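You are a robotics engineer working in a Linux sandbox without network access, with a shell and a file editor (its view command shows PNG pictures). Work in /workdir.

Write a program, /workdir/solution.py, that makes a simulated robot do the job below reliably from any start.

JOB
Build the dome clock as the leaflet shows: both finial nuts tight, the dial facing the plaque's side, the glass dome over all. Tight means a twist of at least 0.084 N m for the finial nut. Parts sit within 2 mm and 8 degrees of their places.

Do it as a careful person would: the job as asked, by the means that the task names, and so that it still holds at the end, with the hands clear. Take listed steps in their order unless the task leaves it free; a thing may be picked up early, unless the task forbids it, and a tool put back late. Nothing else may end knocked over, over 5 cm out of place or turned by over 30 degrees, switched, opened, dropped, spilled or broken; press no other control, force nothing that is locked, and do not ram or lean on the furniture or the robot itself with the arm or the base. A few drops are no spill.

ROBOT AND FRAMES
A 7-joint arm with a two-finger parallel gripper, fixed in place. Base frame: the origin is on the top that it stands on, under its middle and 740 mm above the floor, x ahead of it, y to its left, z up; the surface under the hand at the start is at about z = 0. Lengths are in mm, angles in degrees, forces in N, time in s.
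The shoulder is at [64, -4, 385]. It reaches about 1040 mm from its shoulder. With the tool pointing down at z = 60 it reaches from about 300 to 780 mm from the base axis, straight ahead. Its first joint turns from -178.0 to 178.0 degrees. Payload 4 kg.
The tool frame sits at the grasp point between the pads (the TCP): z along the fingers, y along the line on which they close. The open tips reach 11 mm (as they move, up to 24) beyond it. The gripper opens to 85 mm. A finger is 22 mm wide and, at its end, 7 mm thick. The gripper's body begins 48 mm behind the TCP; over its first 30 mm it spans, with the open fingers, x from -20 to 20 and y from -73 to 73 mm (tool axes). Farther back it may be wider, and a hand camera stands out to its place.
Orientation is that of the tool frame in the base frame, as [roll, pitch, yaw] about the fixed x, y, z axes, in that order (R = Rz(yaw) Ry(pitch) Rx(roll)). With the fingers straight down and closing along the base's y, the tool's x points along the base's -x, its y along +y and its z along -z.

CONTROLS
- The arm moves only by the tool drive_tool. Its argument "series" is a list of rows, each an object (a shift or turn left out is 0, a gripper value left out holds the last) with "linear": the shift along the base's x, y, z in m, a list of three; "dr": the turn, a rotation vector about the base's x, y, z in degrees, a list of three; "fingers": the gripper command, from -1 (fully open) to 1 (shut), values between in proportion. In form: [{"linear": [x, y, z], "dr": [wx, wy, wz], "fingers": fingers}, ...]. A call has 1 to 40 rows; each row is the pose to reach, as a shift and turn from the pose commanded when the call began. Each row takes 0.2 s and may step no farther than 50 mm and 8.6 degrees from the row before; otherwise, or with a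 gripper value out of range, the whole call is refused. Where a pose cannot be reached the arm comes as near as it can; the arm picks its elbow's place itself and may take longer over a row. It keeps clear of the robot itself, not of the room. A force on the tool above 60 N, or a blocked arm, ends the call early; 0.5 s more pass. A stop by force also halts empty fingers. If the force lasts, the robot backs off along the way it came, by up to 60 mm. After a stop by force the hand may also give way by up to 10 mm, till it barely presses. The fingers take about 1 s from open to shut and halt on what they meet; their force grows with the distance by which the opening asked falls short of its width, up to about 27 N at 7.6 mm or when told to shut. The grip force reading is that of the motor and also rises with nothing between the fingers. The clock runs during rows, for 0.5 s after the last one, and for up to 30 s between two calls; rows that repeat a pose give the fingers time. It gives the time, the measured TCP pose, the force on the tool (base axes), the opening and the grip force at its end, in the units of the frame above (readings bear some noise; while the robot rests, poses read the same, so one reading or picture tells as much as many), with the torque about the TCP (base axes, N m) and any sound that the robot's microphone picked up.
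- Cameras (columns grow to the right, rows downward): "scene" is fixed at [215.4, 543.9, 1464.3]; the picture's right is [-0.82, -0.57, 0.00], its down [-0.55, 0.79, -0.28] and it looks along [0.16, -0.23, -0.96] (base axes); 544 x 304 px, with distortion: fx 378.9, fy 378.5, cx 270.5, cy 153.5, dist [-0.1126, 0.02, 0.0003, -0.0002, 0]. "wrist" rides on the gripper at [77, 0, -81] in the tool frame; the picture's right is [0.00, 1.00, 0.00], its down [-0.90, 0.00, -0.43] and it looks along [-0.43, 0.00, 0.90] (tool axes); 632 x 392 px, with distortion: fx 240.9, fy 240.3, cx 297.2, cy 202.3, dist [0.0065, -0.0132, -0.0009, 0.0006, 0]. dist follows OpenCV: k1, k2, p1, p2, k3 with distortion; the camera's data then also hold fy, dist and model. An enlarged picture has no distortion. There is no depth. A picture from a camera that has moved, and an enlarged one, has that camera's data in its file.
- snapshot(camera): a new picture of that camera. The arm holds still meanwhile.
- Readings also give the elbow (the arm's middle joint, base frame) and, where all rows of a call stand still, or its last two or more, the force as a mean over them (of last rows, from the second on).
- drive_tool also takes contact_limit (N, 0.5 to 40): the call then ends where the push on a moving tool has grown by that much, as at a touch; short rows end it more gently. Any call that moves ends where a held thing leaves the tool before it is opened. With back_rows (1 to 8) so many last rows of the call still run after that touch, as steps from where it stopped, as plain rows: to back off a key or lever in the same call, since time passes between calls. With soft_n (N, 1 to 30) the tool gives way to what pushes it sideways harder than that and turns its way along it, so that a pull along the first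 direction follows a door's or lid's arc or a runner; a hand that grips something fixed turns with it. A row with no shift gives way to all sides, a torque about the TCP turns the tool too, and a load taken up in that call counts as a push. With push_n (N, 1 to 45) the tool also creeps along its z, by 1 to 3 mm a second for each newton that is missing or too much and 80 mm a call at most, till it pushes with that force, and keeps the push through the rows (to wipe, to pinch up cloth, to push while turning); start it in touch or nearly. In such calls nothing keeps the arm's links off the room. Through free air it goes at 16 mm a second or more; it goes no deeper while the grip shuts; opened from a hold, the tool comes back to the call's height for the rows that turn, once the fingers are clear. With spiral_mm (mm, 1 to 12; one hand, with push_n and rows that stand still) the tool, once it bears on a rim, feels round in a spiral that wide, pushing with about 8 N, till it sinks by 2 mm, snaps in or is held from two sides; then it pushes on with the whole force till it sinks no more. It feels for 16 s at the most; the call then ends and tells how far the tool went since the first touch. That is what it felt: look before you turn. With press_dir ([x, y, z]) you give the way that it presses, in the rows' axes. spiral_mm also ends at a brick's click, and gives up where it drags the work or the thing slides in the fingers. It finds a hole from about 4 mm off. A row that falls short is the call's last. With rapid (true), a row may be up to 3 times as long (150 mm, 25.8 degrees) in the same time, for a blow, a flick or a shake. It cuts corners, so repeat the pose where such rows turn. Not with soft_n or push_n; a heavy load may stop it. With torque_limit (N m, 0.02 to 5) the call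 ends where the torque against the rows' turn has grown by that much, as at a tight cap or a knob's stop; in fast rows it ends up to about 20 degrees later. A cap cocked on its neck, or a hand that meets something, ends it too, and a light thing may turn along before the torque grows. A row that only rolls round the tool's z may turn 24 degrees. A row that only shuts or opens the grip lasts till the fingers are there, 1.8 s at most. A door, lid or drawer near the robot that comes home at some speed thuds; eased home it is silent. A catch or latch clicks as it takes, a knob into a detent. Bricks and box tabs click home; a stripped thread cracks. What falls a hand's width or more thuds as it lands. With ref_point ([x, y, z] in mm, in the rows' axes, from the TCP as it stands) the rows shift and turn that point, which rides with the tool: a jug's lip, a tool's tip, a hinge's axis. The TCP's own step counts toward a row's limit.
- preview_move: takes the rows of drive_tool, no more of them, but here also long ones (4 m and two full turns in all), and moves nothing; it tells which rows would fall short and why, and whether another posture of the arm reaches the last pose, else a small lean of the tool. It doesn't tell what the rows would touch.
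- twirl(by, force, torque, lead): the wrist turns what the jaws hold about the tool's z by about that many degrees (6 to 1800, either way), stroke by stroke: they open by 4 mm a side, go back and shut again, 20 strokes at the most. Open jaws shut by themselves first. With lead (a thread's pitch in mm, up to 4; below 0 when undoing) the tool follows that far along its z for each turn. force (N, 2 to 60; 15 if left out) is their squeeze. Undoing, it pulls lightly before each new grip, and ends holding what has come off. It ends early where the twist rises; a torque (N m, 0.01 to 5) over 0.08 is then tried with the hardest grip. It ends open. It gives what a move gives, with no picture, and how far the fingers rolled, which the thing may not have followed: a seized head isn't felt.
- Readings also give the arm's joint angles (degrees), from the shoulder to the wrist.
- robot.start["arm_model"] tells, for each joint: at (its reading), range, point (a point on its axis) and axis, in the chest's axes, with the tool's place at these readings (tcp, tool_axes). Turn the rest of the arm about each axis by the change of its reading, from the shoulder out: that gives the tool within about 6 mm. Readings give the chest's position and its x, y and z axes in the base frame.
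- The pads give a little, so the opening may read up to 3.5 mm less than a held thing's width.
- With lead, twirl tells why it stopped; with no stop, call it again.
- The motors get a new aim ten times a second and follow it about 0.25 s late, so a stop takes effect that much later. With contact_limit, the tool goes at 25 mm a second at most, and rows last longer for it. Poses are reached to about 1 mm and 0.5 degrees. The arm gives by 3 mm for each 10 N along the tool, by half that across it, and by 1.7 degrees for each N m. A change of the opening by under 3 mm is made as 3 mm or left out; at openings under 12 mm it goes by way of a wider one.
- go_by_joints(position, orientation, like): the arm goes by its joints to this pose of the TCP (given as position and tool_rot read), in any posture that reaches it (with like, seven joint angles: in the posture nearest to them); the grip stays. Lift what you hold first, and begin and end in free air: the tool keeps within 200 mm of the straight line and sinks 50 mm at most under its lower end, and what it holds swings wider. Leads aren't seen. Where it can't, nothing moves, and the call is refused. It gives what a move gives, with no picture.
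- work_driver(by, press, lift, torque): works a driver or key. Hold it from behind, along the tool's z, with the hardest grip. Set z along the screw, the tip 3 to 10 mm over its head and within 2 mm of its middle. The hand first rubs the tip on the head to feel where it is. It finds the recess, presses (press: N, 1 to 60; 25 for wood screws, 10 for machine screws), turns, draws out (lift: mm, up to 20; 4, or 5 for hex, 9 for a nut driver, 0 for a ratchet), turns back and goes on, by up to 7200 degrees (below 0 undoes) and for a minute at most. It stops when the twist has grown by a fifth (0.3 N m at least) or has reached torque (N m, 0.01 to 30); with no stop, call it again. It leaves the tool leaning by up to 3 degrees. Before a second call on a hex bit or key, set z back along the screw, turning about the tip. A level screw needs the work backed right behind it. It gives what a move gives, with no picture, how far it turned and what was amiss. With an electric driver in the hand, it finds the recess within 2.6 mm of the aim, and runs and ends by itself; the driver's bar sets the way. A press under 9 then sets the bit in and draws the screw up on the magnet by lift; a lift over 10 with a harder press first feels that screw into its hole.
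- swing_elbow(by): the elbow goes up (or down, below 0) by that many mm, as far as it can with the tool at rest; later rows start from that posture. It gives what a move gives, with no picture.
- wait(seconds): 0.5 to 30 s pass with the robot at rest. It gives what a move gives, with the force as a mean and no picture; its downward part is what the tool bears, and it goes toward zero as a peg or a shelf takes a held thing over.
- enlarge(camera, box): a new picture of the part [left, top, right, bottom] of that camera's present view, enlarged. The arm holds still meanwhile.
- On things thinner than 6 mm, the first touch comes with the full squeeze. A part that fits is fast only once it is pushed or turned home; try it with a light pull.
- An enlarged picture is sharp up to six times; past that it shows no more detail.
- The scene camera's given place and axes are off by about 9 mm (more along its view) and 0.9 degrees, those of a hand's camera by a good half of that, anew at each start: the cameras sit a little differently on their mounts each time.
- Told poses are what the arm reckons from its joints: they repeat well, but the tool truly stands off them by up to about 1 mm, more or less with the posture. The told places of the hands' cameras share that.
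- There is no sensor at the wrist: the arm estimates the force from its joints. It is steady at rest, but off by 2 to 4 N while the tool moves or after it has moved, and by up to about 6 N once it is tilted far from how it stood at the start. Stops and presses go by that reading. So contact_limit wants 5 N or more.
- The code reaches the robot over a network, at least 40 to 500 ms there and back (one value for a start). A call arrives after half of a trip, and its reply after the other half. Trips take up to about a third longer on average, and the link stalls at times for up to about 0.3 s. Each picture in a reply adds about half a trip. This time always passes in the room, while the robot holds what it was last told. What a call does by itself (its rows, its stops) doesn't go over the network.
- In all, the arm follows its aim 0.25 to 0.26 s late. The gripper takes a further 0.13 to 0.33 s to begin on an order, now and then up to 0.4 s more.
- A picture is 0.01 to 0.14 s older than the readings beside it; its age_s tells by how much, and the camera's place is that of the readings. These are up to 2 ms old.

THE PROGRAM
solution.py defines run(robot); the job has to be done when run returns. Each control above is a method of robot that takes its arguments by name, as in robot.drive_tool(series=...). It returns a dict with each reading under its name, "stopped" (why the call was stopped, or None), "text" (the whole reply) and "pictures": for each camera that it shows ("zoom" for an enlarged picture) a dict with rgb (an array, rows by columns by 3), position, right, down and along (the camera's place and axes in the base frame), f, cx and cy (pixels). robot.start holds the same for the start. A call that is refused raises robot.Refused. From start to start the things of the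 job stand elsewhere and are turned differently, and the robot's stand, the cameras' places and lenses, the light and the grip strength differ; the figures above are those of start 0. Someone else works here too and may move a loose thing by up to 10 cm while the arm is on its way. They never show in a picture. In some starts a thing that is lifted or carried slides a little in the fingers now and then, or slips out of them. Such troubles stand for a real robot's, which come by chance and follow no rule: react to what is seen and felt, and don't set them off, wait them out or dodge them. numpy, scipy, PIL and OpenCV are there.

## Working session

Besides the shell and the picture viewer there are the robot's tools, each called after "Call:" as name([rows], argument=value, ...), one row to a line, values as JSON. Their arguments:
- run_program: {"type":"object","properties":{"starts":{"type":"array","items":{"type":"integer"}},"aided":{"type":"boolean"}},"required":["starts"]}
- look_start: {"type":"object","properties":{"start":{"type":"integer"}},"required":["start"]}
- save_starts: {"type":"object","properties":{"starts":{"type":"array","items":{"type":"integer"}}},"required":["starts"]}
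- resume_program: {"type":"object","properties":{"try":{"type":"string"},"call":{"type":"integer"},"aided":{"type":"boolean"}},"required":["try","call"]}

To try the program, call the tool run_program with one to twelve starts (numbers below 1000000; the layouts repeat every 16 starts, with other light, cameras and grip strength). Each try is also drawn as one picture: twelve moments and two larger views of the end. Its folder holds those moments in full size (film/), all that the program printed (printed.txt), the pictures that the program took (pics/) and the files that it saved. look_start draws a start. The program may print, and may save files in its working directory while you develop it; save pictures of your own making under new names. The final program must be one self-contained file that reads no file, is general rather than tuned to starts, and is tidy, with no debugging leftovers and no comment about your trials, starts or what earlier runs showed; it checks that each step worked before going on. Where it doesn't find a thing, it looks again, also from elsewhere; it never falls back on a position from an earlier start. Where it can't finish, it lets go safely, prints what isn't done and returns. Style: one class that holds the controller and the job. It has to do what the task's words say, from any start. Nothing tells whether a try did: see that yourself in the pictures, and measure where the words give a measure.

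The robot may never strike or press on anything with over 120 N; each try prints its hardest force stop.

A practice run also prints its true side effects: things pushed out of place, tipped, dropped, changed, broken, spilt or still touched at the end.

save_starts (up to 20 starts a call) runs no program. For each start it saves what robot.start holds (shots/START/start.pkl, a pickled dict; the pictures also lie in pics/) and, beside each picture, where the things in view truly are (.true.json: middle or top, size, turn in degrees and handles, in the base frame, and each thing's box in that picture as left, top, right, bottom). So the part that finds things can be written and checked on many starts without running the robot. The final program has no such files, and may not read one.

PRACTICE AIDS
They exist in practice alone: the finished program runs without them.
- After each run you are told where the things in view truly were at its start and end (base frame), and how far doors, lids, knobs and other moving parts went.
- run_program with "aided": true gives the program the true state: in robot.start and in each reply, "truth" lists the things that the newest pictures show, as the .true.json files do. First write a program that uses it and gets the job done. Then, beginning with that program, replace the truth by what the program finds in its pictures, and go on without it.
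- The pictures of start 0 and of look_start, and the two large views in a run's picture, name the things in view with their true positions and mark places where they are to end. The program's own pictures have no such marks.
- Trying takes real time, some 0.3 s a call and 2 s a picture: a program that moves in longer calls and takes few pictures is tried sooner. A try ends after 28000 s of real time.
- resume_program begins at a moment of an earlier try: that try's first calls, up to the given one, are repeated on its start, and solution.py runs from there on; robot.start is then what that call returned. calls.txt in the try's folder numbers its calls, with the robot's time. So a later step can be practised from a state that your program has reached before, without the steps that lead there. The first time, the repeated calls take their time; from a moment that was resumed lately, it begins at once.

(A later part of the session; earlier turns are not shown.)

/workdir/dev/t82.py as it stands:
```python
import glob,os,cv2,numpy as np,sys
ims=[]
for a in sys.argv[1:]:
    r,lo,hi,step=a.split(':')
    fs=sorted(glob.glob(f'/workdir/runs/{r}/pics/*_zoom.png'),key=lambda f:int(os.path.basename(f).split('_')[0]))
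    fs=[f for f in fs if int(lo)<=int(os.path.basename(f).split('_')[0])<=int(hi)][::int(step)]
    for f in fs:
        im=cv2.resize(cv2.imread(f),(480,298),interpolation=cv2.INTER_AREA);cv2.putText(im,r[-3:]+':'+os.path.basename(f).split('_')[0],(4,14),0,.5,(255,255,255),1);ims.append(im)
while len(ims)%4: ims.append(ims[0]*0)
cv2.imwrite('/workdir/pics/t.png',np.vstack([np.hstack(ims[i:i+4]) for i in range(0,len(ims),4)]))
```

Call:
run_program(starts=[195,196,197,198,199,200,201,202,203,204,205,206])

```text
start 195: the program ran to its end; ended at 2501 s after 1246 calls; force stops 0; side effects: none; picture: runs/035_start195/film.png
truly, at the start (base frame, mm): dome clock base middle [509.0, 156.0, 50.0], turned -135.0 degrees; guard cup middle [664.0, 113.0, 7.0], turned 167.0 degrees; pendulum carrier middle [455.0, 252.0, 29.0], turned -54.0 degrees; pendulum ball middle [450.0, 318.0, 8.0], turned 164.0 degrees; pendulum ball middle [756.0, 441.0, 8.0], turned -71.0 degrees; pendulum ball middle [710.0, 151.0, 8.0], turned -7.0 degrees; pendulum ball middle [690.0, 268.0, 17.0], turned 154.0 degrees; column plinth middle [412.0, 485.0, 5.0], turned -125.0 degrees; fluted column middle [760.0, 300.0, 37.0], turned -133.0 degrees; column plinth middle [536.0, 38.0, 5.0], turned -47.0 degrees; fluted column middle [709.0, 246.0, 37.0], turned -133.0 degrees; clock platform middle [356.0, 40.0, 25.0], turned -140.0 degrees; dome clock movement middle [294.0, 272.0, 27.0], turned 11.0 degrees; dial crest middle [362.0, -34.0, 27.0], turned -140.0 degrees; glass dome middle [262.0, -114.0, 89.0], turned -113.0 degrees; finial nut middle [389.0, -93.0, 16.0], turned 47.0 degrees
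truly, at the end (base frame, mm): dome clock base middle [509.0, 156.0, 50.0], turned -135.0 degrees; guard cup middle [510.0, 155.0, 27.0], turned -179.0 degrees; pendulum carrier middle [510.0, 155.0, 54.0], turned -45.0 degrees; pendulum ball middle [510.0, 133.0, 44.0], turned 144.0 degrees; pendulum ball middle [532.0, 155.0, 44.0], turned 127.0 degrees; column plinth middle [538.0, 183.0, 25.0], turned -166.0 degrees; fluted column middle [537.0, 183.0, 58.0], turned -13.0 degrees; column plinth middle [482.0, 128.0, 25.0], turned -73.0 degrees; clock platform middle [510.0, 155.0, 91.0], turned -135.0 degrees; dome clock movement middle [509.0, 157.0, 117.0], turned -135.0 degrees; dial crest middle [511.0, 155.0, 146.0], turned -135.0 degrees; glass dome middle [510.0, 155.0, 103.0], turned -68.0 degrees; finial nut middle [537.0, 183.0, 102.0], turned -122.0 degrees; finial nut middle [482.0, 128.0, 102.0], turned 179.0 degrees; leaflet middle [706.0, -41.0, 133.0], turned -135.0 degrees; movement parts board middle [376.0, 17.0, 11.0], turned -140.0 degrees
The clock is built.
MB 266 calls 1246 cpu 180

start 196: the program ran to its end; ended at 2947 s after 1466 calls; force stops 0; side effects: none; picture: runs/035_start196/film.png
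truly, at the start (base frame, mm): dome clock base middle [532.0, 75.0, 50.0], turned 42.0 degrees; guard cup middle [820.0, 252.0, 7.0], turned -10.0 degrees; pendulum carrier middle [488.0, 311.0, 29.0], turned 64.0 degrees; pendulum ball middle [428.0, 189.0, 8.0], turned 170.0 degrees; pendulum ball middle [512.0, 215.0, 8.0], turned 100.0 degrees; pendulum ball middle [801.0, 261.0, 8.0], turned -174.0 degrees; pendulum ball middle [660.0, 206.0, 17.0], turned -30.0 degrees; column plinth middle [594.0, 251.0, 14.0], turned -126.0 degrees; fluted column middle [744.0, 191.0, 37.0], turned -136.0 degrees; column plinth middle [621.0, 15.0, 5.0], turned -27.0 degrees; fluted column middle [690.0, 139.0, 37.0], turned -136.0 degrees; clock platform middle [377.0, -22.0, 25.0], turned -136.0 degrees; dome clock movement middle [406.0, 145.0, 27.0], turned -35.0 degrees; dial crest middle [387.0, -96.0, 27.0], turned -136.0 degrees; glass dome middle [216.0, -156.0, 89.0], turned -118.0 degrees; finial nut middle [287.0, 164.0, 7.0], turned -66.0 degrees
truly, at the end (base frame, mm): dome clock base middle [532.0, 75.0, 50.0], turned 41.0 degrees; guard cup middle [531.0, 75.0, 27.0], turned -162.0 degrees; pendulum carrier middle [531.0, 75.0, 54.0], turned 43.0 degrees; pendulum ball middle [531.0, 53.0, 44.0], turned -54.0 degrees; pendulum ball middle [532.0, 97.0, 44.0], turned -179.0 degrees; pendulum ball middle [554.0, 74.0, 44.0], turned -17.0 degrees; pendulum ball middle [510.0, 76.0, 44.0], turned -68.0 degrees; fluted column middle [502.0, 50.0, 58.0], turned -148.0 degrees; column plinth middle [561.0, 102.0, 25.0], turned -84.0 degrees; fluted column middle [561.0, 101.0, 58.0], turned -137.0 degrees; clock platform middle [531.0, 76.0, 91.0], turned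 -139.0 degrees; dome clock movement middle [533.0, 73.0, 117.0], turned 41.0 degrees; dial crest middle [532.0, 75.0, 146.0], turned -139.0 degrees; glass dome middle [531.0, 75.0, 103.0], turned -58.0 degrees; finial nut middle [561.0, 101.0, 102.0], turned -3.0 degrees; finial nut middle [502.0, 50.0, 102.0], turned -14.0 degrees
The clock is built.
MB 260 calls 1466 cpu 214

start 197: the program ran to its end; ended at 4056 s after 1984 calls; force stops 0; side effects: none; picture: runs/035_start197/film.png
truly, at the start (base frame, mm): dome clock base middle [464.0, 123.0, 50.0], turned -133.0 degrees; guard cup middle [539.0, 199.0, 12.0], turned 6.0 degrees; pendulum carrier middle [678.0, 251.0, 38.0], turned -141.0 degrees; pendulum ball middle [754.0, 149.0, 8.0], turned -28.0 degrees; pendulum ball middle [308.0, 163.0, 8.0], turned -166.0 degrees; pendulum ball middle [602.0, 375.0, 17.0], turned -21.0 degrees; column plinth middle [436.0, 340.0, 5.0], turned 35.0 degrees; fluted column middle [743.0, 260.0, 37.0], turned -118.0 degrees; column plinth middle [535.0, 375.0, 5.0], turned 31.0 degrees; fluted column middle [708.0, 194.0, 37.0], turned -118.0 degrees; clock platform middle [350.0, -11.0, 25.0], turned -133.0 degrees; dome clock movement middle [354.0, 221.0, 27.0], turned -122.0 degrees; dial crest middle [364.0, -84.0, 27.0], turned -133.0 degrees; glass dome middle [288.0, -243.0, 89.0], turned 161.0 degrees; finial nut middle [450.0, -140.0, 7.0], turned -159.0 degrees; finial nut middle [538.0, -8.0, 7.0], turned -23.0 degrees
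truly, at the end (base frame, mm): dome clock base middle [463.0, 123.0, 50.0], turned -134.0 degrees; guard cup middle [464.0, 122.0, 27.0], turned -60.0 degrees; pendulum carrier middle [464.0, 122.0, 54.0], turned -133.0 degrees; pendulum ball middle [442.0, 122.0, 44.0], turned 176.0 degrees; pendulum ball middle [486.0, 123.0, 44.0], turned -112.0 degrees; pendulum ball middle [465.0, 100.0, 44.0], turned 180.0 degrees; column plinth middle [437.0, 94.0, 25.0], turned 6.0 degrees; column plinth middle [491.0, 151.0, 25.0], turned -16.0 degrees; fluted column middle [437.0, 94.0, 58.0], turned -163.0 degrees; clock platform middle [464.0, 122.0, 91.0], turned -134.0 degrees; dome clock movement middle [462.0, 124.0, 117.0], turned -134.0 degrees; dial crest middle [464.0, 122.0, 146.0], turned -134.0 degrees; glass dome middle [464.0, 123.0, 103.0], turned -109.0 degrees; finial nut middle [491.0, 151.0, 102.0], turned -10.0 degrees; finial nut middle [437.0, 94.0, 102.0], turned 43.0 degrees; movement parts board middle [372.0, -31.0, 11.0], turned -133.0 degrees
A mishap: the pendulum ball slipped out of the fingers.
A mishap: the pendulum ball slipped out of the fingers.
A mishap: the pendulum ball slipped out of the fingers.
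A mishap: the column plinth slipped out of the fingers.
A mishap: the crest slipped out of the fingers.
The clock is built.
MB 264 calls 1984 cpu 312

start 198: the program ran to its end; ended at 3214 s after 1338 calls; force stops 0; side effects: none; picture: runs/035_start198/film.png
truly, at the start (base frame, mm): dome clock base middle [566.0, 101.0, 50.0], turned -134.0 degrees; guard cup middle [719.0, 129.0, 11.0], turned -43.0 degrees; pendulum carrier middle [518.0, 354.0, 29.0], turned 139.0 degrees; pendulum ball middle [776.0, 391.0, 8.0], turned 124.0 degrees; pendulum ball middle [764.0, 353.0, 8.0], turned -13.0 degrees; pendulum ball middle [530.0, 340.0, 8.0], turned 45.0 degrees; pendulum ball middle [627.0, 432.0, 8.0], turned 117.0 degrees; column plinth middle [653.0, 271.0, 14.0], turned -10.0 degrees; fluted column middle [774.0, 237.0, 37.0], turned -135.0 degrees; column plinth middle [450.0, 363.0, 5.0], turned 168.0 degrees; fluted column middle [721.0, 184.0, 37.0], turned -135.0 degrees; clock platform middle [325.0, 52.0, 25.0], turned -131.0 degrees; dome clock movement middle [680.0, 59.0, 27.0], turned -21.0 degrees; dial crest middle [341.0, -20.0, 27.0], turned -131.0 degrees; glass dome middle [241.0, -147.0, 89.0], turned -40.0 degrees; finial nut middle [475.0, 295.0, 7.0], turned -122.0 degrees
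truly, at the end (base frame, mm): dome clock base middle [567.0, 100.0, 50.0], turned -136.0 degrees; guard cup middle [568.0, 99.0, 27.0], turned -130.0 degrees; pendulum carrier middle [568.0, 99.0, 54.0], turned 133.0 degrees; pendulum ball middle [567.0, 77.0, 44.0], turned -46.0 degrees; pendulum ball middle [590.0, 98.0, 44.0], turned 53.0 degrees; column plinth middle [540.0, 73.0, 25.0], turned -56.0 degrees; fluted column middle [596.0, 127.0, 58.0], turned -146.0 degrees; column plinth middle [596.0, 127.0, 25.0], turned 124.0 degrees; fluted column middle [540.0, 72.0, 58.0], turned -33.0 degrees; clock platform middle [568.0, 99.0, 91.0], turned -135.0 degrees; dome clock movement middle [566.0, 101.0, 117.0], turned -135.0 degrees; dial crest middle [568.0, 99.0, 146.0], turned -135.0 degrees; glass dome middle [568.0, 99.0, 103.0], turned 20.0 degrees; finial nut middle [596.0, 127.0, 102.0], turned 4.0 degrees; finial nut middle [540.0, 72.0, 102.0], turned 132.0 degrees; leaflet middle [742.0, -77.0, 133.0], turned -135.0 degrees
A mishap: the pendulum ball is no longer where it was.
The clock is built.
MB 269 calls 1338 cpu 182

start 199: the program ran to its end; ended at 3333 s after 1496 calls; force stops 0; side effects: none; picture: runs/035_start199/film.png
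truly, at the start (base frame, mm): dome clock base middle [473.0, 149.0, 50.0], turned -134.0 degrees; guard cup middle [716.0, 288.0, 16.0], turned -80.0 degrees; pendulum carrier middle [517.0, 480.0, 29.0], turned 50.0 degrees; pendulum ball middle [571.0, 274.0, 17.0], turned -88.0 degrees; pendulum ball middle [499.0, 422.0, 8.0], turned -160.0 degrees; pendulum ball middle [658.0, 391.0, 8.0], turned 50.0 degrees; pendulum ball middle [303.0, 265.0, 8.0], turned -170.0 degrees; column plinth middle [648.0, 430.0, 5.0], turned 144.0 degrees; fluted column middle [668.0, 272.0, 37.0], turned -135.0 degrees; column plinth middle [749.0, 203.0, 5.0], turned -153.0 degrees; fluted column middle [615.0, 219.0, 37.0], turned -135.0 degrees; clock platform middle [305.0, 49.0, 25.0], turned -136.0 degrees; dome clock movement middle [172.0, 259.0, 27.0], turned 43.0 degrees; dial crest middle [315.0, -25.0, 27.0], turned -136.0 degrees; glass dome middle [196.0, -125.0, 89.0], turned 152.0 degrees; finial nut middle [310.0, 196.0, 7.0], turned -108.0 degrees
truly, at the end (base frame, mm): dome clock base middle [474.0, 149.0, 50.0], turned -134.0 degrees; guard cup middle [474.0, 148.0, 27.0], turned -82.0 degrees; pendulum carrier middle [475.0, 148.0, 54.0], turned 46.0 degrees; pendulum ball middle [475.0, 126.0, 44.0], turned -65.0 degrees; pendulum ball middle [497.0, 148.0, 44.0], turned -137.0 degrees; column plinth middle [501.0, 176.0, 25.0], turned 136.0 degrees; fluted column middle [501.0, 176.0, 58.0], turned 67.0 degrees; column plinth middle [447.0, 120.0, 25.0], turned -156.0 degrees; fluted column middle [447.0, 120.0, 58.0], turned -93.0 degrees; clock platform middle [475.0, 148.0, 91.0], turned -134.0 degrees; dome clock movement middle [473.0,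 150.0, 117.0], turned -134.0 degrees; dial crest middle [475.0, 148.0, 146.0], turned -134.0 degrees; glass dome middle [474.0, 148.0, 103.0], turned -148.0 degrees; finial nut middle [501.0, 176.0, 102.0], turned -136.0 degrees; finial nut middle [447.0, 120.0, 102.0], turned 32.0 degrees; leaflet middle [639.0, -35.0, 133.0], turned -137.0 degrees
A mishap: the pendulum ball is no longer where it was.
A mishap: the pendulum ball slipped out of the fingers.
A mishap: the finial nut slipped out of the fingers.
The clock is built.
MB 264 calls 1496 cpu 234

start 200: the program ran to its end; ended at 3380 s after 1426 calls; force stops 0; side effects: none; picture: runs/035_start200/film.png
truly, at the start (base frame, mm): dome clock base middle [368.0, 58.0, 50.0], turned 134.0 degrees; guard cup middle [435.0, -56.0, 7.0], turned 99.0 degrees; pendulum carrier middle [689.0, 220.0, 27.0], turned 68.0 degrees; pendulum ball middle [605.0, 136.0, 17.0], turned -143.0 degrees; pendulum ball middle [482.0, -3.0, 8.0], turned 17.0 degrees; pendulum ball middle [501.0, 209.0, 17.0], turned 14.0 degrees; pendulum ball middle [723.0, 122.0, 8.0], turned -165.0 degrees; column plinth middle [346.0, 223.0, 5.0], turned 122.0 degrees; fluted column middle [668.0, 131.0, 37.0], turned -135.0 degrees; column plinth middle [738.0, 53.0, 5.0], turned -127.0 degrees; fluted column middle [615.0, 78.0, 37.0], turned -135.0 degrees; clock platform middle [286.0, -88.0, 25.0], turned -135.0 degrees; dome clock movement middle [395.0, -230.0, 27.0], turned 56.0 degrees; dial crest middle [298.0, -162.0, 27.0], turned -135.0 degrees; glass dome middle [141.0, -224.0, 89.0], turned 119.0 degrees; finial nut middle [299.0, 129.0, 7.0], turned -80.0 degrees
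truly, at the end (base frame, mm): dome clock base middle [369.0, 58.0, 50.0], turned 134.0 degrees; pendulum carrier middle [369.0, 58.0, 54.0], turned -137.0 degrees; pendulum ball middle [368.0, 36.0, 44.0], turned -77.0 degrees; pendulum ball middle [347.0, 59.0, 44.0], turned 47.0 degrees; pendulum ball middle [370.0, 80.0, 44.0], turned -146.0 degrees; column plinth middle [341.0, 86.0, 25.0], turned 110.0 degrees; fluted column middle [396.0, 29.0, 58.0], turned -108.0 degrees; fluted column middle [341.0, 85.0, 58.0], turned -104.0 degrees; clock platform middle [369.0, 57.0, 91.0], turned 134.0 degrees; dome clock movement middle [370.0, 59.0, 117.0], turned 134.0 degrees; dial crest middle [369.0, 58.0, 146.0], turned -46.0 degrees; glass dome middle [369.0, 58.0, 103.0], turned -166.0 degrees; finial nut middle [341.0, 86.0, 102.0], turned 59.0 degrees; movement parts board middle [308.0, -110.0, 11.0], turned -135.0 degrees; pendulum parts board middle [576.0, 159.0, 13.0], turned -135.0 degrees; leaflet middle [636.0, -183.0, 133.0], turned -135.0 degrees
A mishap: the pendulum ball slipped out of the fingers.
The clock is built.
MB 265 calls 1426 cpu 257

start 201: the program ran to its end; ended at 3109 s after 1440 calls; force stops 0; side effects: none; picture: runs/035_start201/film.png
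truly, at the start (base frame, mm): dome clock base middle [465.0, 194.0, 50.0], turned -137.0 degrees; guard cup middle [288.0, 357.0, 7.0], turned -43.0 degrees; pendulum carrier middle [642.0, 220.0, 27.0], turned -55.0 degrees; pendulum ball middle [524.0, 484.0, 8.0], turned -21.0 degrees; pendulum ball middle [351.0, 232.0, 8.0], turned -20.0 degrees; pendulum ball middle [605.0, 104.0, 8.0], turned 68.0 degrees; pendulum ball middle [483.0, 296.0, 8.0], turned -118.0 degrees; column plinth middle [577.0, 155.0, 5.0], turned -160.0 degrees; fluted column middle [730.0, 357.0, 37.0], turned -128.0 degrees; column plinth middle [734.0, 397.0, 14.0], turned 158.0 degrees; fluted column middle [684.0, 298.0, 37.0], turned -128.0 degrees; clock platform middle [333.0, 98.0, 25.0], turned -137.0 degrees; dome clock movement middle [442.0, -51.0, 15.0], turned 105.0 degrees; dial crest middle [342.0, 24.0, 27.0], turned -137.0 degrees; glass dome middle [251.0, -114.0, 89.0], turned 92.0 degrees; finial nut middle [367.0, 281.0, 7.0], turned 63.0 degrees
truly, at the end (base frame, mm): dome clock base middle [464.0, 194.0, 50.0], turned -137.0 degrees; pendulum carrier middle [465.0, 193.0, 54.0], turned -47.0 degrees; pendulum ball middle [465.0, 215.0, 44.0], turned 108.0 degrees; pendulum ball middle [486.0, 193.0, 44.0], turned 44.0 degrees; pendulum ball middle [464.0, 172.0, 44.0], turned 92.0 degrees; fluted column middle [493.0, 220.0, 58.0], turned 78.0 degrees; column plinth middle [493.0, 219.0, 25.0], turned 138.0 degrees; clock platform middle [465.0, 193.0, 91.0], turned -137.0 degrees; dome clock movement middle [464.0, 195.0, 117.0], turned -138.0 degrees; dial crest middle [466.0, 193.0, 146.0], turned -137.0 degrees; glass dome middle [465.0, 193.0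, 103.0], turned 137.0 degrees; finial nut middle [494.0, 220.0, 102.0], turned -116.0 degrees; movement parts board middle [353.0, 76.0, 11.0], turned -137.0 degrees; leaflet middle [672.0, -7.0, 133.0], turned -135.0 degrees; pendulum parts board middle [636.0, 374.0, 13.0], turned -129.0 degrees
A mishap: the finial nut slipped out of the fingers.
The clock is built.
MB 261 calls 1440 cpu 233

start 202: the program ran to its end; ended at 3790 s after 1665 calls; force stops 0; side effects: none; picture: runs/035_start202/film.png
truly, at the start (base frame, mm): dome clock base middle [486.0, 269.0, 50.0], turned 0.0 degrees; guard cup middle [89.0, 344.0, 7.0], turned -58.0 degrees; pendulum carrier middle [534.0, 160.0, 29.0], turned -151.0 degrees; pendulum ball middle [318.0, 283.0, 17.0], turned 62.0 degrees; pendulum ball middle [220.0, 169.0, 8.0], turned 26.0 degrees; pendulum ball middle [478.0, 357.0, 8.0], turned 73.0 degrees; pendulum ball middle [376.0, 412.0, 17.0], turned 16.0 degrees; column plinth middle [368.0, 73.0, 5.0], turned 117.0 degrees; fluted column middle [246.0, 417.0, 37.0], turned -8.0 degrees; column plinth middle [278.0, 140.0, 5.0], turned 21.0 degrees; fluted column middle [320.0, 407.0, 37.0], turned -8.0 degrees; clock platform middle [663.0, 232.0, 25.0], turned 0.0 degrees; dome clock movement middle [736.0, 168.0, 36.0], turned -4.0 degrees; dial crest middle [707.0, 292.0, 27.0], turned 0.0 degrees; glass dome middle [855.0, 197.0, 89.0], turned 31.0 degrees; finial nut middle [685.0, 420.0, 7.0], turned -150.0 degrees
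truly, at the end (base frame, mm): dome clock base middle [486.0, 268.0, 50.0], turned -1.0 degrees; guard cup middle [486.0, 269.0, 27.0], turned 41.0 degrees; pendulum carrier middle [486.0, 269.0, 54.0], turned -180.0 degrees; pendulum ball middle [471.0, 285.0, 44.0], turned 44.0 degrees; pendulum ball middle [502.0, 285.0, 44.0], turned -91.0 degrees; column plinth middle [525.0, 268.0, 25.0], turned 2.0 degrees; fluted column middle [447.0, 270.0, 58.0], turned 164.0 degrees; column plinth middle [447.0, 270.0, 25.0], turned -7.0 degrees; fluted column middle [525.0, 268.0, 58.0], turned 20.0 degrees; clock platform middle [486.0, 269.0, 91.0], turned 179.0 degrees; dome clock movement middle [486.0, 267.0, 117.0], turned -1.0 degrees; dial crest middle [486.0, 270.0, 146.0], turned 179.0 degrees; glass dome middle [487.0, 269.0, 103.0], turned -119.0 degrees; finial nut middle [447.0, 270.0, 102.0], turned -118.0 degrees; finial nut middle [525.0, 268.0, 102.0], turned -31.0 degrees; movement parts board middle [663.0, 262.0, 11.0], turned 0.0 degrees
A mishap: the guard cup slipped out of the fingers.
A mishap: the pendulum ball slipped out of the fingers.
A mishap: the glass dome slipped out of the fingers.
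The clock is built.
MB 262 calls 1665 cpu 247

start 203: the program ran to its end; ended at 2998 s after 1358 calls; force stops 0; side effects: none; picture: runs/035_start203/film.png
truly, at the start (base frame, mm): dome clock base middle [507.0, 145.0, 50.0], turned -120.0 degrees; guard cup middle [491.0, 307.0, 10.0], turned -58.0 degrees; pendulum carrier middle [327.0, 297.0, 29.0], turned 43.0 degrees; pendulum ball middle [485.0, 390.0, 8.0], turned 54.0 degrees; pendulum ball middle [544.0, 484.0, 8.0], turned -158.0 degrees; pendulum ball middle [694.0, 277.0, 17.0], turned 50.0 degrees; pendulum ball middle [680.0, 173.0, 8.0], turned 3.0 degrees; column plinth middle [645.0, 500.0, 5.0], turned -144.0 degrees; fluted column middle [704.0, 308.0, 37.0], turned -135.0 degrees; column plinth middle [643.0, 294.0, 14.0], turned 16.0 degrees; fluted column middle [650.0, 255.0, 37.0], turned -135.0 degrees; clock platform middle [322.0, 88.0, 25.0], turned -135.0 degrees; dome clock movement middle [461.0, -30.0, 15.0], turned 27.0 degrees; dial crest middle [333.0, 15.0, 27.0], turned -135.0 degrees; glass dome middle [276.0, -157.0, 89.0], turned -56.0 degrees; finial nut middle [441.0, 407.0, 7.0], turned -120.0 degrees
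truly, at the end (base frame, mm): dome clock base middle [508.0, 145.0, 50.0], turned -120.0 degrees; pendulum ball middle [530.0, 151.0, 44.0], turned 13.0 degrees; pendulum ball middle [503.0, 166.0, 44.0], turned -166.0 degrees; column plinth middle [529.0, 178.0, 25.0], turned -150.0 degrees; fluted column middle [528.0, 178.0, 58.0], turned -135.0 degrees; clock platform middle [509.0, 145.0, 91.0], turned -120.0 degrees; dome clock movement middle [507.0, 146.0, 117.0], turned -120.0 degrees; dial crest middle [509.0, 145.0, 146.0], turned -120.0 degrees; glass dome middle [508.0, 145.0, 103.0], turned 4.0 degrees; finial nut middle [528.0, 178.0, 102.0], turned 23.0 degrees; leaflet middle [682.0, 13.0, 133.0], turned -134.0 degrees; movement parts board middle [343.0, 67.0, 11.0], turned -135.0 degrees; pendulum parts board middle [612.0, 336.0, 13.0], turned -135.0 degrees
A mishap: the guard cup is no longer where it was.
The clock is built.
MB 264 calls 1358 cpu 193

start 204: the program ran to its end; ended at 3565 s after 1750 calls; force stops 0; side effects: none; picture: runs/035_start204/film.png
truly, at the start (base frame, mm): dome clock base middle [259.0, 412.0, 50.0], turned -169.0 degrees; guard cup middle [94.0, 404.0, 7.0], turned 142.0 degrees; pendulum carrier middle [116.0, 346.0, 29.0], turned -80.0 degrees; pendulum ball middle [419.0, 541.0, 8.0], turned -24.0 degrees; pendulum ball middle [326.0, 625.0, 17.0], turned 73.0 degrees; pendulum ball middle [146.0, 486.0, 8.0], turned 152.0 degrees; pendulum ball middle [274.0, 754.0, 8.0], turned 105.0 degrees; column plinth middle [369.0, 373.0, 5.0], turned -174.0 degrees; fluted column middle [367.0, 658.0, 37.0], turned -85.0 degrees; column plinth middle [452.0, 655.0, 5.0], turned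 -137.0 degrees; fluted column middle [373.0, 584.0, 37.0], turned -85.0 degrees; clock platform middle [265.0, 240.0, 25.0], turned -90.0 degrees; dome clock movement middle [458.0, 151.0, 27.0], turned 165.0 degrees; dial crest middle [325.0, 196.0, 27.0], turned -90.0 degrees; glass dome middle [226.0, 40.0, 89.0], turned -74.0 degrees; finial nut middle [143.0, 428.0, 7.0], turned 48.0 degrees
truly, at the end (base frame, mm): dome clock base middle [260.0, 412.0, 50.0], turned -169.0 degrees; guard cup middle [260.0, 412.0, 27.0], turned 114.0 degrees; pendulum carrier middle [260.0, 412.0, 54.0], turned -78.0 degrees; pendulum ball middle [273.0, 431.0, 44.0], turned 33.0 degrees; pendulum ball middle [248.0, 394.0, 44.0], turned 33.0 degrees; pendulum ball middle [242.0, 424.0, 44.0], turned 132.0 degrees; column plinth middle [222.0, 405.0, 25.0], turned -80.0 degrees; fluted column middle [299.0, 418.0, 58.0], turned 58.0 degrees; column plinth middle [299.0, 419.0, 25.0], turned -179.0 degrees; fluted column middle [222.0, 404.0, 58.0], turned -133.0 degrees; clock platform middle [261.0, 412.0, 91.0], turned 11.0 degrees; dome clock movement middle [260.0, 414.0, 117.0], turned -169.0 degrees; dial crest middle [261.0, 411.0, 146.0], turned 11.0 degrees; glass dome middle [261.0, 411.0, 103.0], turned -29.0 degrees; finial nut middle [222.0, 404.0, 102.0], turned -179.0 degrees; finial nut middle [299.0, 419.0, 102.0], turned 12.0 degrees
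A mishap: the pendulum ball slipped out of the fingers.
The clock is built.
MB 275 calls 1750 cpu 238

start 205: the program ran to its end; ended at 3313 s after 1684 calls; force stops 0; side effects: none; picture: runs/035_start205/film.png
truly, at the start (base frame, mm): dome clock base middle [470.0, 214.0, 50.0], turned -4.0 degrees; guard cup middle [367.0, -43.0, 7.0], turned 6.0 degrees; pendulum carrier middle [506.0, 324.0, 29.0], turned -94.0 degrees; pendulum ball middle [294.0, 234.0, 17.0], turned 86.0 degrees; pendulum ball middle [272.0, 321.0, 8.0], turned 53.0 degrees; pendulum ball middle [468.0, 107.0, 8.0], turned -162.0 degrees; column plinth middle [513.0, 7.0, 5.0], turned 45.0 degrees; fluted column middle [235.0, 280.0, 37.0], turned 0.0 degrees; fluted column middle [310.0, 280.0, 37.0], turned 0.0 degrees; clock platform middle [667.0, 171.0, 25.0], turned 2.0 degrees; dome clock movement middle [665.0, -18.0, 27.0], turned -13.0 degrees; dial crest middle [710.0, 232.0, 27.0], turned 2.0 degrees; glass dome middle [824.0, 207.0, 89.0], turned 8.0 degrees; finial nut middle [454.0, 5.0, 7.0], turned 18.0 degrees; finial nut middle [812.0, 378.0, 7.0], turned 93.0 degrees
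truly, at the end (base frame, mm): dome clock base middle [468.0, 213.0, 50.0], turned -3.0 degrees; guard cup middle [468.0, 213.0, 27.0], turned 42.0 degrees; pendulum carrier middle [468.0, 213.0, 54.0], turned -94.0 degrees; pendulum ball middle [451.0, 199.0, 44.0], turned 46.0 degrees; pendulum ball middle [453.0, 230.0, 44.0], turned 91.0 degrees; pendulum ball middle [484.0, 227.0, 44.0], turned -149.0 degrees; column plinth middle [507.0, 212.0, 25.0], turned 136.0 degrees; fluted column middle [429.0, 215.0, 58.0], turned -24.0 degrees; column plinth middle [429.0, 215.0, 25.0], turned -33.0 degrees; fluted column middle [507.0, 212.0, 58.0], turned -25.0 degrees; clock platform middle [468.0, 214.0, 91.0], turned -3.0 degrees; dome clock movement middle [468.0, 211.0, 117.0], turned -2.0 degrees; dial crest middle [468.0, 213.0, 146.0], turned -2.0 degrees; glass dome middle [468.0, 214.0, 103.0], turned 8.0 degrees; finial nut middle [507.0, 212.0, 102.0], turned 11.0 degrees; finial nut middle [429.0, 216.0, 102.0], turned -61.0 degrees
A mishap: the guard cup slipped out of the fingers.
A mishap: a move was stopped: the held thing left the tool; the commanded pose is now the measured one.
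A mishap: the movement slipped out of the fingers.
A mishap: the crest does not go on.
A mishap: the crest slipped out of the fingers.
A mishap: the glass dome is not on its seat.
The clock is built.
MB 288 calls 1684 cpu 243

start 206: the program ran to its end; ended at 3779 s after 1909 calls; force stops 0; side effects: none; picture: runs/035_start206/film.png
truly, at the start (base frame, mm): dome clock base middle [569.0, 95.0, 50.0], turned -164.0 degrees; guard cup middle [414.0, 230.0, 7.0], turned 52.0 degrees; pendulum carrier middle [359.0, 172.0, 29.0], turned -88.0 degrees; pendulum ball middle [554.0, 396.0, 8.0], turned -121.0 degrees; pendulum ball middle [602.0, 344.0, 17.0], turned 83.0 degrees; pendulum ball middle [492.0, 273.0, 8.0], turned 74.0 degrees; pendulum ball middle [615.0, -34.0, 8.0], turned -154.0 degrees; fluted column middle [773.0, 245.0, 37.0], turned -142.0 degrees; fluted column middle [714.0, 199.0, 37.0], turned -142.0 degrees; clock platform middle [393.0, 18.0, 25.0], turned -135.0 degrees; dome clock movement middle [375.0, -172.0, 27.0], turned -125.0 degrees; dial crest middle [404.0, -56.0, 27.0], turned -135.0 degrees; glass dome middle [251.0, -135.0, 89.0], turned -120.0 degrees; finial nut middle [285.0, 113.0, 7.0], turned -48.0 degrees; finial nut middle [495.0, -85.0, 16.0], turned -91.0 degrees; movement parts board middle [414.0, -4.0, 11.0], turned -135.0 degrees
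truly, at the end (base frame, mm): dome clock base middle [568.0, 98.0, 50.0], turned -164.0 degrees; pendulum carrier middle [567.0, 98.0, 54.0], turned -73.0 degrees; pendulum ball middle [547.0, 108.0, 44.0], turned 59.0 degrees; pendulum ball middle [577.0, 117.0, 44.0], turned -9.0 degrees; dome clock movement middle [567.0, 100.0, 117.0], turned -164.0 degrees; dial crest middle [396.0, 281.0, 2.0], turned 161.0 degrees; glass dome middle [251.0, -135.0, 89.0], turned -120.0 degrees; movement parts board middle [413.0, -3.0, 11.0], turned -135.0 degrees; pendulum parts board middle [685.0, 284.0, 13.0], turned -142.0 degrees
A mishap: the pendulum ball slipped out of the fingers.
A mishap: the fingers missed the column plinth.
A mishap: the fluted column is no longer where it was.
A mishap: the fluted column is no longer where it was.
A mishap: the finial nut slipped out of the fingers.
A mishap: the finial nut slipped out of the fingers.
A mishap: the crest does not go on.
A mishap: the hand cannot get at the crest.
A mishap: the hand cannot get at the crest.
A mishap: the hand cannot get at the crest.
A mishap: the hand cannot get at the crest.
A mishap: the hand cannot get at the crest.
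A mishap: the hand cannot get at the crest.
A mishap: the hand cannot get at the crest.
A mishap: the hand cannot get at the crest.
A mishap: the hand cannot get at the crest.
A mishap: the hand cannot get at the crest.
A mishap: the hand cannot get at the crest.
Not fitted: crest, glass dome.
MB 269 calls 1909 cpu 278
```

```bash
cd /workdir; grep -n "==\|!!\|recognise\|SEATED" runs/035_start206/log.txt | cut -d: -f2- | awk -F'[][]' '$2>1130' | cut -c1-170 | grep -v "recover" | head -90
```

```text
[1135]   SEATED pendulum ball True [-0.23 -0.28 -0.82] [ 0.12  0.04 -0.  ]
[1135] == assemble column plinth cpu 189
[1135] == square_carrier  cpu 189
[1142] == pick column plinth [798.87 296.09   2.53] tilt 46 c96 pitch-65 hold[-11.53   0.    23.26] gap25.5 lean19/0 cpu 190
[1157] == set_down  cpu 190
[1177]   recognise [1169, 1173, 1177] column plinth [420.04 279.17   4.21] tilt 180 share 0.61
[1177] == pick column plinth [420.04 279.17  -0.79] tilt 0 c34 pitch0 hold[-3.5   0.   27.44] gap25.5 lean-0/0 cpu 198
[1191] == insert column plinth cpu 198
[1206]   SEATED column plinth True [ 0.04 -0.11  0.09] [ 0.35 -0.76 -0.  ]
[1206] == assemble column plinth cpu 199
[1206] == pick column plinth [842.67 242.1   -1.79] tilt 0 c79 pitch20 hold[-9.59  0.01 30.66] gap27 lean20/-0 cpu 200
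[1223] !! TROUBLE in pick the fingers missed the column plinth
[1223] !! TROUBLE in assemble the fingers missed the column plinth
[1223] == assemble column plinth cpu 200
[1223] == search  cpu 200
[1258]   recognise [1247, 1253, 1258] column plinth [848.03 238.37   3.48] tilt 0 share 0.65
[1258] == pick column plinth [848.03 238.37  -1.52] tilt 0 c79 pitch-20 hold[-8.71  0.   28.14] gap25.5 lean20/0 cpu 204
[1272] == insert column plinth cpu 204
[1287]   SEATED column plinth True [-0.18 -0.64  0.25] [-0.13  0.54 -0.  ]
[1287] == assemble fluted column cpu 205
[1287] == pick fluted column [711.71 197.96   8.97] tilt 0 c18 pitch0 hold[-0.   0.  59.5] gap21.0 lean0/-0 cpu 209
[1297] !! TROUBLE in pick the fluted column is no longer where it was
[1297] !! TROUBLE in assemble the fluted column is no longer where it was
[1297] == assemble fluted column cpu 209
[1297] == search  cpu 209
[1326]   recognise [1318, 1322, 1326] fluted column [712.27 198.02  34.24] tilt 0 share 0.48
[1326] == pick fluted column [770.58 243.93   9.01] tilt 0 c22 pitch-5 hold[-3.92  0.   59.33] gap21.0 lean5/-0 cpu 216
[1335] !! TROUBLE in pick the fluted column is no longer where it was
[1335] !! TROUBLE in assemble the fluted column is no longer where it was
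[1335] == assemble fluted column cpu 217
[1335] == search  cpu 217
[1366]   recognise [1356, 1362, 1366] fluted column [771.24 244.27  34.17] tilt 180 share 0.44
[1366] == pick fluted column [771.06 244.35   6.22] tilt 0 c23 pitch-5 hold[-0.42  0.   59.33] gap21.0 lean5/-0 cpu 226
[1380] == insert fluted column cpu 227
[1397]   SEATED fluted column True [ 0.21  0.02 -1.39] [-0.28 -0.22  0.  ]
[1397] == assemble fluted column cpu 228
[1397] == pick fluted column [712.23 198.07   6.29] tilt 0 c17 pitch0 hold[-0.   0.  59.5] gap21.0 lean-0/-0 cpu 229
[1410] == insert fluted column cpu 230
[1424]   SEATED fluted column True [-0.1  -0.23 -1.  ] [-0.6  -0.84  0.  ]
[1424] == assemble platform cpu 231
[1424] == square_carrier  cpu 231
[1432] == pick platform [390.85  17.06  19.06] tilt 0 c16 pitch0 hold[-0.    0.   21.03] gap35.0 lean0/0 cpu 232
[1446] == insert platform cpu 233
[1461]   SEATED platform True [-0.12  0.   -0.71] [ 0.31 -0.27  0.2 ]
[1461] == assemble finial nut cpu 233
[1461] == pick finial nut [495.57 -72.19  13.94] tilt 88 c107 pitch-90 hold[-12.5    0.    20.69] gap22.5 lean2/0 cpu 234
[1477] == set_down  cpu 235
[1481] !! TROUBLE in set_down the finial nut slipped out of the fingers
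[1481] !! TROUBLE in assemble the finial nut slipped out of the fingers
[1482] == assemble finial nut cpu 236
[1482] == search  cpu 236
[1513]   recognise [1505, 1509, 1513] finial nut [453.61 196.16   5.57] tilt 90 share 0.51
[1513] == pick finial nut [450.06 208.31   5.52] tilt 90 c105 pitch-90 hold[-12.5    0.    20.69] gap22.5 lean0/0 cpu 241
[1527] == set_down  cpu 241
[1548]   recognise [1540, 1544, 1548] finial nut [458.42 227.49  10.98] tilt 0 share 0.54
[1548] == pick finial nut [458.44 227.4   -1.67] tilt 0 c36 pitch0 hold[-0.    0.   27.49] gap22.5 lean-0/-0 cpu 244
[1562] == insert finial nut cpu 244
[1571] == tighten  cpu 245
[1606]   SEATED finial nut True [ 0.14  0.13 -0.56] [0.66 0.09 0.  ]
[1606] == assemble finial nut cpu 245
[1606] == pick finial nut [275.2  121.89   6.37] tilt 89 c103 pitch30 hold[-4.25  0.   25.45] gap22.5 lean59/-0 cpu 246
[1622] == set_down  cpu 246
[1625] !! TROUBLE in set_down the finial nut slipped out of the fingers
[1625] !! TROUBLE in assemble the finial nut slipped out of the fingers
[1625] == assemble finial nut cpu 247
[1625] == search  cpu 247
[1651]   recognise [1643, 1647, 1651] finial nut [375.91 270.79   5.51] tilt 89 share 0.46
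[1651] == pick finial nut [384.41 261.43   5.2 ] tilt 89 c144 pitch-90 hold[-12.5    0.    20.69] gap22.5 lean1/0 cpu 251
[1665] == set_down  cpu 251
[1687]   recognise [1679, 1683, 1687] finial nut [386.91 295.31  11.37] tilt 0 share 0.52
[1687] == pick finial nut [386.88 295.28  -1.28] tilt 0 c39 pitch0 hold[-0.    0.   27.49] gap22.5 lean0/0 cpu 254
[1701] == insert finial nut cpu 254
[1712] == tighten  cpu 255
[1747]   SEATED finial nut True [ 0.19  0.21 -1.01] [0.7  0.26 0.  ]
[1747] == assemble movement cpu 256
[1747] == pick movement [ 375.65 -172.04   -0.99] tilt 1 c10 pitch0 hold[-0.    0.   55.14] gap53.0 lean-1/-0 cpu 256
[1762] == insert movement cpu 256
[1778]   SEATED movement True [-0.    0.4  -0.35] [ 0.46  0.29 -0.01]
[1778] == assemble crest cpu 257
[1778] == pick crest [401.69 -56.84  20.15] tilt 0 c14 pitch0 hold[-0.    0.   30.38] gap13.0 lean0/0 cpu 257
[1793] == insert crest cpu 258
[1859] !! TROUBLE in insert the crest does not go on
[1859] !! TROUBLE in assemble the crest does not go on
[1860] == set_down  cpu 260
[1885]   recognise [1877, 1881, 1885] None
[1885] == search  cpu 263
[1908]   recognise [1900, 1904, 1908] crest [394.76 281.04   0.87] tilt 90 share 0.47
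[1908] == assemble crest cpu 267
[1908] == make_room  cpu 268
[1908] !! TROUBLE in make_room the hand cannot get at the crest
```

```bash
cd /workdir && cat dev/p4b.py | sed -n 30,98p; cat dev/lg
```

```text
@lru_cache(None)
def grips(kind):
    """The ways to hold a kind of thing: its pose in the hand, its width there, the least opening that passes, and a cost."""
    ways = []
    for (point, across, width, depths), pitch, offset in product(kind.holds, range(-170, 171, 5), (0, 3.5, -3.5, 7, -7)):
        for depth, skew in product(depths, (0, 18, -18) if kind is NUT else (0,)):
            hold = (shift(offset, 0, fingertip(width) - depth) @ turn(Y, 180 + pitch) @ turn(X, skew)
                    @ turn(Z, 90 - across) @ shift(-point))
            x, y, z = carry(hold, kind.shape.cloud).T
            askew = 0.17 * abs(skew)
            if not np.any((abs(x) < 12) & (abs(y) > (width + askew) / 2 + 1.5) & (z < fingertip(width) + 1)):
                cost = (0.2 * offset ** 2 + (60 if kind is NUT else 12) * (depths[0] / depth - 1) + 0.1 * abs(pitch)
                        + 3 * abs(skew) + 20 * (width != kind.holds[0][2]))
                ways.append(Record(hold=hold, point=point, width=width + askew, least=width + askew - 4.5, pitch=pitch, cost=cost))
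    return ways


def rough_grips(thing):
    """Further ways to hold a thing just as it lies, with level jaws that meet it on opposite sides."""
    cloud, ways = carry(thing.pose, thing.kind.shape.cloud), []
    middle = cloud.mean(axis=0)
    for towards, lean, offset, height in product(range(0, 360, 10), range(-20, 61, 20), range(-28, 29, 7), (0, 4, 9, 18, 30)):
        height += cloud[:, 2].min() + 1.4 + 11 * np.sin(np.radians(abs(lean))) - middle[2]
        tips = pointing(towards, lean, middle + offset * heading(towards) + height * Z)
        points = carry(inverse(tips), cloud)
        points = points[(np.abs(points[:, 0]) < 11.5) & (points[:, 2] < 0.5)]
        firm = points[(np.abs(points[:, 0]) < 9.5) & (points[:, 2] < -1.8)]
        if len(firm):
            low, high = points[:, 1].min(), points[:, 1].max()
            sides = [firm[np.abs(firm[:, 1] - side) < 0.6] for side in (low, high)]
            width = round(high - low)
            if 3 < width < 70 and all(map(len, sides)):
                askew = cdist(sides[0][:, ::2], sides[1][:, ::2]).min() / width
                point = carry(tips, (sides[0].mean(axis=0) + sides[1].mean(axis=0)) / 2)
                tool = tips @ shift(0, (low + high) / 2, -fingertip(width))
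                cost = 80 * askew + 1.5 * np.linalg.norm((point - middle)[:2]) + 60 / -firm[:, 2].min() + 0.1 * abs(lean)
                ways += [Record(hold=inverse(tool) @ thing.pose, point=carry(inverse(thing.pose), point), width=width,
                                least=width / 2 - 1, pitch=lean, cost=cost)] * int(askew < 0.65)
    return ways


def coaxial(grip):
    """Whether a grip holds a thing so that the wrist turns it about its own axis."""
    return abs(grip.hold[0, 3]) < 1.5 and angle(grip.hold[:3, 2], -Z) < 4


def lowest(shape, T):
    return (shape.corners @ T[2, :3]).min() + T[2, 3]


@lru_cache(None)
def undersides(width):
    """For each lean of the tool, which way is up in the hand, and how far the hand reaches down as it lets go."""
    tools = [pointing(0, lean) for lean in LEANS]
    return np.array([T[2, :3] for T in tools]), np.array([lowest(hand(round(width)), T) for T in tools])


def releases(kind, grip):
    """For each lean of the tool, how badly a held thing would stand if set down so, and the TCP's height for that."""
    ups, hand_bottom = undersides(grip.width)
    bottom = (carry(grip.hold, kind.shape.corners) @ ups.T).min(axis=0)
    tilt = np.degrees(np.arccos(np.clip(ups @ grip.hold[:3, 2], -1, 1)))
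    drop = np.maximum(bottom - hand_bottom + 1.3, 0.5)
    cost = np.where(tilt < kind.settles, 30 * tilt / max(kind.settles, 1), 100 + np.maximum(np.abs(tilt - 80) / 2, 4 * (tilt - 100)))
    if kind is CREST:
        cost = 100 + 3 * np.abs(tilt - 90) + np.degrees(np.arccos(np.abs(ups @ grip.hold[:3, 1]).clip(0, 1)))
    return cost + 4 * drop ** 2 + 0.1 * np.abs(LEANS), drop - bottom
#!/bin/bash
# lg run from to [regex] [width]
awk -F'[][]' -v a=$2 -v b=$3 '$2>=a && $2<=b' /workdir/runs/$1*/log.txt | grep -v 'off aim\|TEXT' | grep -E "${4:-.}" | sed -e 's/, / /g; s/\.[0-9]\([] ]\)/\1/g; s/  */ /g; s/{.contact_limit.: /L/; s/; the commanded.*//; s/ t [0-9.]*//; s/pendulum //; s/stopped in row/row/; s/the force on the tool changed by as much as was asked/touch/' | cut -c1-${5:-150}
```

```bash
cd /workdir && dev/lg 035_start206 1778 1870 'fit|L[0-9]|contact|==|go_by' 140 | grep -v "refit base" | head -75; python3 dev/t82.py 035_start206:1783:1806:1 035_start206:1853:1885:1
```

```text
[1778] fit refit movement [1778] d [-0.14 0.62 -0.37] w [ 0.46 0.29 -0.01] share 0.51 len 149
[1778] == assemble crest cpu 257
[1778] == pick crest [401.69 -56.84 20.15] tilt 0 c14 pitch0 hold[-0. 0. 30.38] gap13 lean0/0 cpu 257
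[1781] . go_by 0 [401 -56 150] [180 0 -134] F [2 1 0] g 13 q [-10 31 0 125 -1 24 -124]
[1788] fit refit crest [1785 1788] d [-1.13 0.66 -0.06] w [ 0. 0. -0.71] share 0.45 len 64
[1789] . drive 5 L7} [400 -55 65] [179 -0 -134] F [0 0 -0] g 13 q [-9 44 0 126 -1 10 -124]
[1790] . drive 8 L7} [400 -55 49] [179 -0 -135] F [2 0 -0] g 13 q [-9 47 0 126 -2 7 -124]
[1793] fit settle crest [1793] d [-0.03 0.73 -0.03] w [-0. 0.09 0.16] share 0.47 len 23
[1793] == insert crest cpu 258
[1794] . go_by 0 [565 97 207] [179 0 -164] F [0 0 -1] g 4 q [29 42 32 89 -26 56 -154]
[1796] fit settle crest [1796] d [ 0.38 -0.02 0.19] w [-0.01 0.85 -0. ] share 0.46 len 24
[1797] fit refit movement [1796] d [0.26 0.21 0 ] w [-0. 0. -0.14] share 0.54 len 79
[1799] fit settle crest [1799] d [0 0.02 0.08] w [-0. 0.63 0. ] share 0.48 len 24
[1800] fit refit movement [1799] d [-0.09 0.17 0.02] w [-0. 0. -0.23] share 0.52 len 79
[1802] . drive 11 L6} [566 97 174] [179 1 -163] F [0 0 1] g 4 q [28 44 30 92 -28 50 -151] STOP row 7: touch
[1804] fit settle crest [1804] d [ 0.06 -0.01 0.03] w [ 0.01 -0.16 -0.01] share 0.49 len 25
[1805] fit refit movement [1804] d [-0.08 -0 -0.01] w [ 0. 0. -0.18] share 0.50 len 76
[1807] fit settle crest [1807] d [-0.08 0.03 -0.12] w [-0. 0.91 0.01] share 0.57 len 29
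[1808] fit refit movement [1807] d [-0.09 -0.11 -0.04] w [ 0. -0. -0.16] share 0.51 len 78
[1810] . drive 11 L10} [565 96 174] [179 2 -162] F [-0 -0 1] g 4 q [28 44 30 94 -28 49 -150] STOP row 10: touch
[1812] fit settle crest [1812] d [ 0. 0.03 -0.03] w [ 0. -0.07 -0.01] share 0.42 len 22
[1813] fit refit movement [1812] d [0.27 0.13 0.13] w [-0. 0.01 -0.25] share 0.52 len 67
[1815] fit settle crest [1815] d [ 0 -0.02 0.03] w [ 0.01 -0.39 -0.01] share 0.52 len 26
[1816] fit refit movement [1815] d [ 0.13 -0.14 0.07] w [ 0. 0.01 -0.16] share 0.56 len 85
[1818] . drive 11 L10} [567 96 174] [179 1 -163] F [0 -0 0] g 4 q [28 44 30 92 -28 50 -151] STOP row 10: touch
[1820] fit settle crest [1820] d [ 0.07 -0.02 0.06] w [ 0. -0.43 -0. ] share 0.46 len 23
[1821] fit refit movement [1820] d [ 0.02 -0.01 0.05] w [ 0. 0. -0.05] share 0.55 len 70
[1823] fit settle crest [1823] d [-0. 0.01 -0.05] w [0. 0.23 0.01] share 0.49 len 24
[1824] fit refit movement [1823] d [-0.12 -0.06 0.01] w [ 0. -0. -0.08] share 0.59 len 86
[1826] . drive 11 L10} [566 96 174] [179 1 -163] F [-0 1 9] g 4 q [28 44 30 92 -28 50 -151]
[1828] fit settle crest [1828] d [ 0.05 -0.01 0.04] w [-0. -0 -0. ] share 0.49 len 25
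[1829] fit refit movement [1828] d [ 0.19 -0.03 0.11] w [-0. 0. -0.03] share 0.56 len 72
[1831] fit settle crest [1831] d [ 0.01 -0.01 -0.03] w [-0. -0.05 -0. ] share 0.44 len 22
[1832] fit refit movement [1831] d [-0.11 0.07 0.03] w [-0. -0. -0.12] share 0.60 len 90
[1834] . drive 11 L10} [568 97 174] [179 0 -163] F [0 -0 0] g 4 q [28 45 30 91 -28 52 -152] STOP row 10: touch
[1836] fit settle crest [1836] d [0.07 0.02 0.03] w [ 0. -0.19 0.01] share 0.47 len 23
[1837] fit refit movement [1836] d [-0.01 -0 0.01] w [ 0. -0. -0.02] share 0.55 len 69
[1839] fit settle crest [1839] d [-0.06 -0.02 -0.09] w [-0. 0.58 0.01] share 0.56 len 26
[1840] fit refit movement [1839] d [0.13 0.02 0.04] w [ 0. 0. -0.05] share 0.56 len 84
[1842] . drive 11 L10} [567 97 174] [179 1 -164] F [0 -0 7] g 4 q [29 44 30 92 -28 51 -152]
[1844] fit settle crest [1844] d [ 0.01 0. -0.05] w [-0. 0.25 0.01] share 0.48 len 24
[1845] fit refit movement [1844] d [-0.14 0.01 0.02] w [-0. -0. -0.02] share 0.55 len 71
[1847] fit settle crest [1847] d [ 0.04 0.01 -0.01] w [-0. 0.01 0.01] share 0.58 len 27
[1848] fit refit movement [1847] d [ 0.03 -0.02 0.03] w [-0. 0. -0.02] share 0.60 len 91
[1850] . drive 11 L10} [567 97 174] [179 0 -164] F [0 0 0] g 4 q [29 45 31 92 -28 51 -152] STOP row 11: touch
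[1852] fit settle crest [1852] d [0.07 0.01 0.02] w [-0. 0.09 0. ] share 0.51 len 25
[1853] fit refit movement [1852] d [ 0.02 -0.03 0.03] w [ 0. 0. -0.03] share 0.56 len 71
[1855] fit settle crest [1855] d [-0.01 0.03 -0.02] w [-0. -0.61 0.01] share 0.55 len 27
[1856] fit refit movement [1855] d [-0 -0.08 -0. ] w [ 0. -0. -0.01] share 0.58 len 87
[1858] . drive 11 L10} [566 97 174] [179 0 -164] F [0 0 0] g 4 q [29 44 31 92 -29 51 -151] STOP row 11: touch
[1859] == recover cpu 260
[1860] == set_down cpu 260
[1862] . go_by 0 [529 156 177] [165 2 -98] F [1 0 -0] g 4 q [24 48 19 81 -22 68 -96]
[1863] . go_by 0 [488 204 157] [171 28 -36] F [0 -0 0] g 4 q [18 56 6 73 -20 78 -39]
[1864] . go_by 0 [456 239 161] [-144 26 39] F [1 -0 -0] g 4 q [12 63 -8 65 -17 88 18]
[1865] . go_by 0 [440 256 183] [-126 -19 85] F [0 -1 -0] g 4 q [8 71 -20 56 -15 100 77]
[1866] . go_by 0 [440 252 217] [180 -68 160] F [-1 -0 -0] g 4 q [2 78 -34 48 -11 111 134]
[1868] . drive 10 L7} [440 251 28] [-179 -68 160] F [-1 -3 4] g 4 q [7 100 -31 29 -6 110 142]
```

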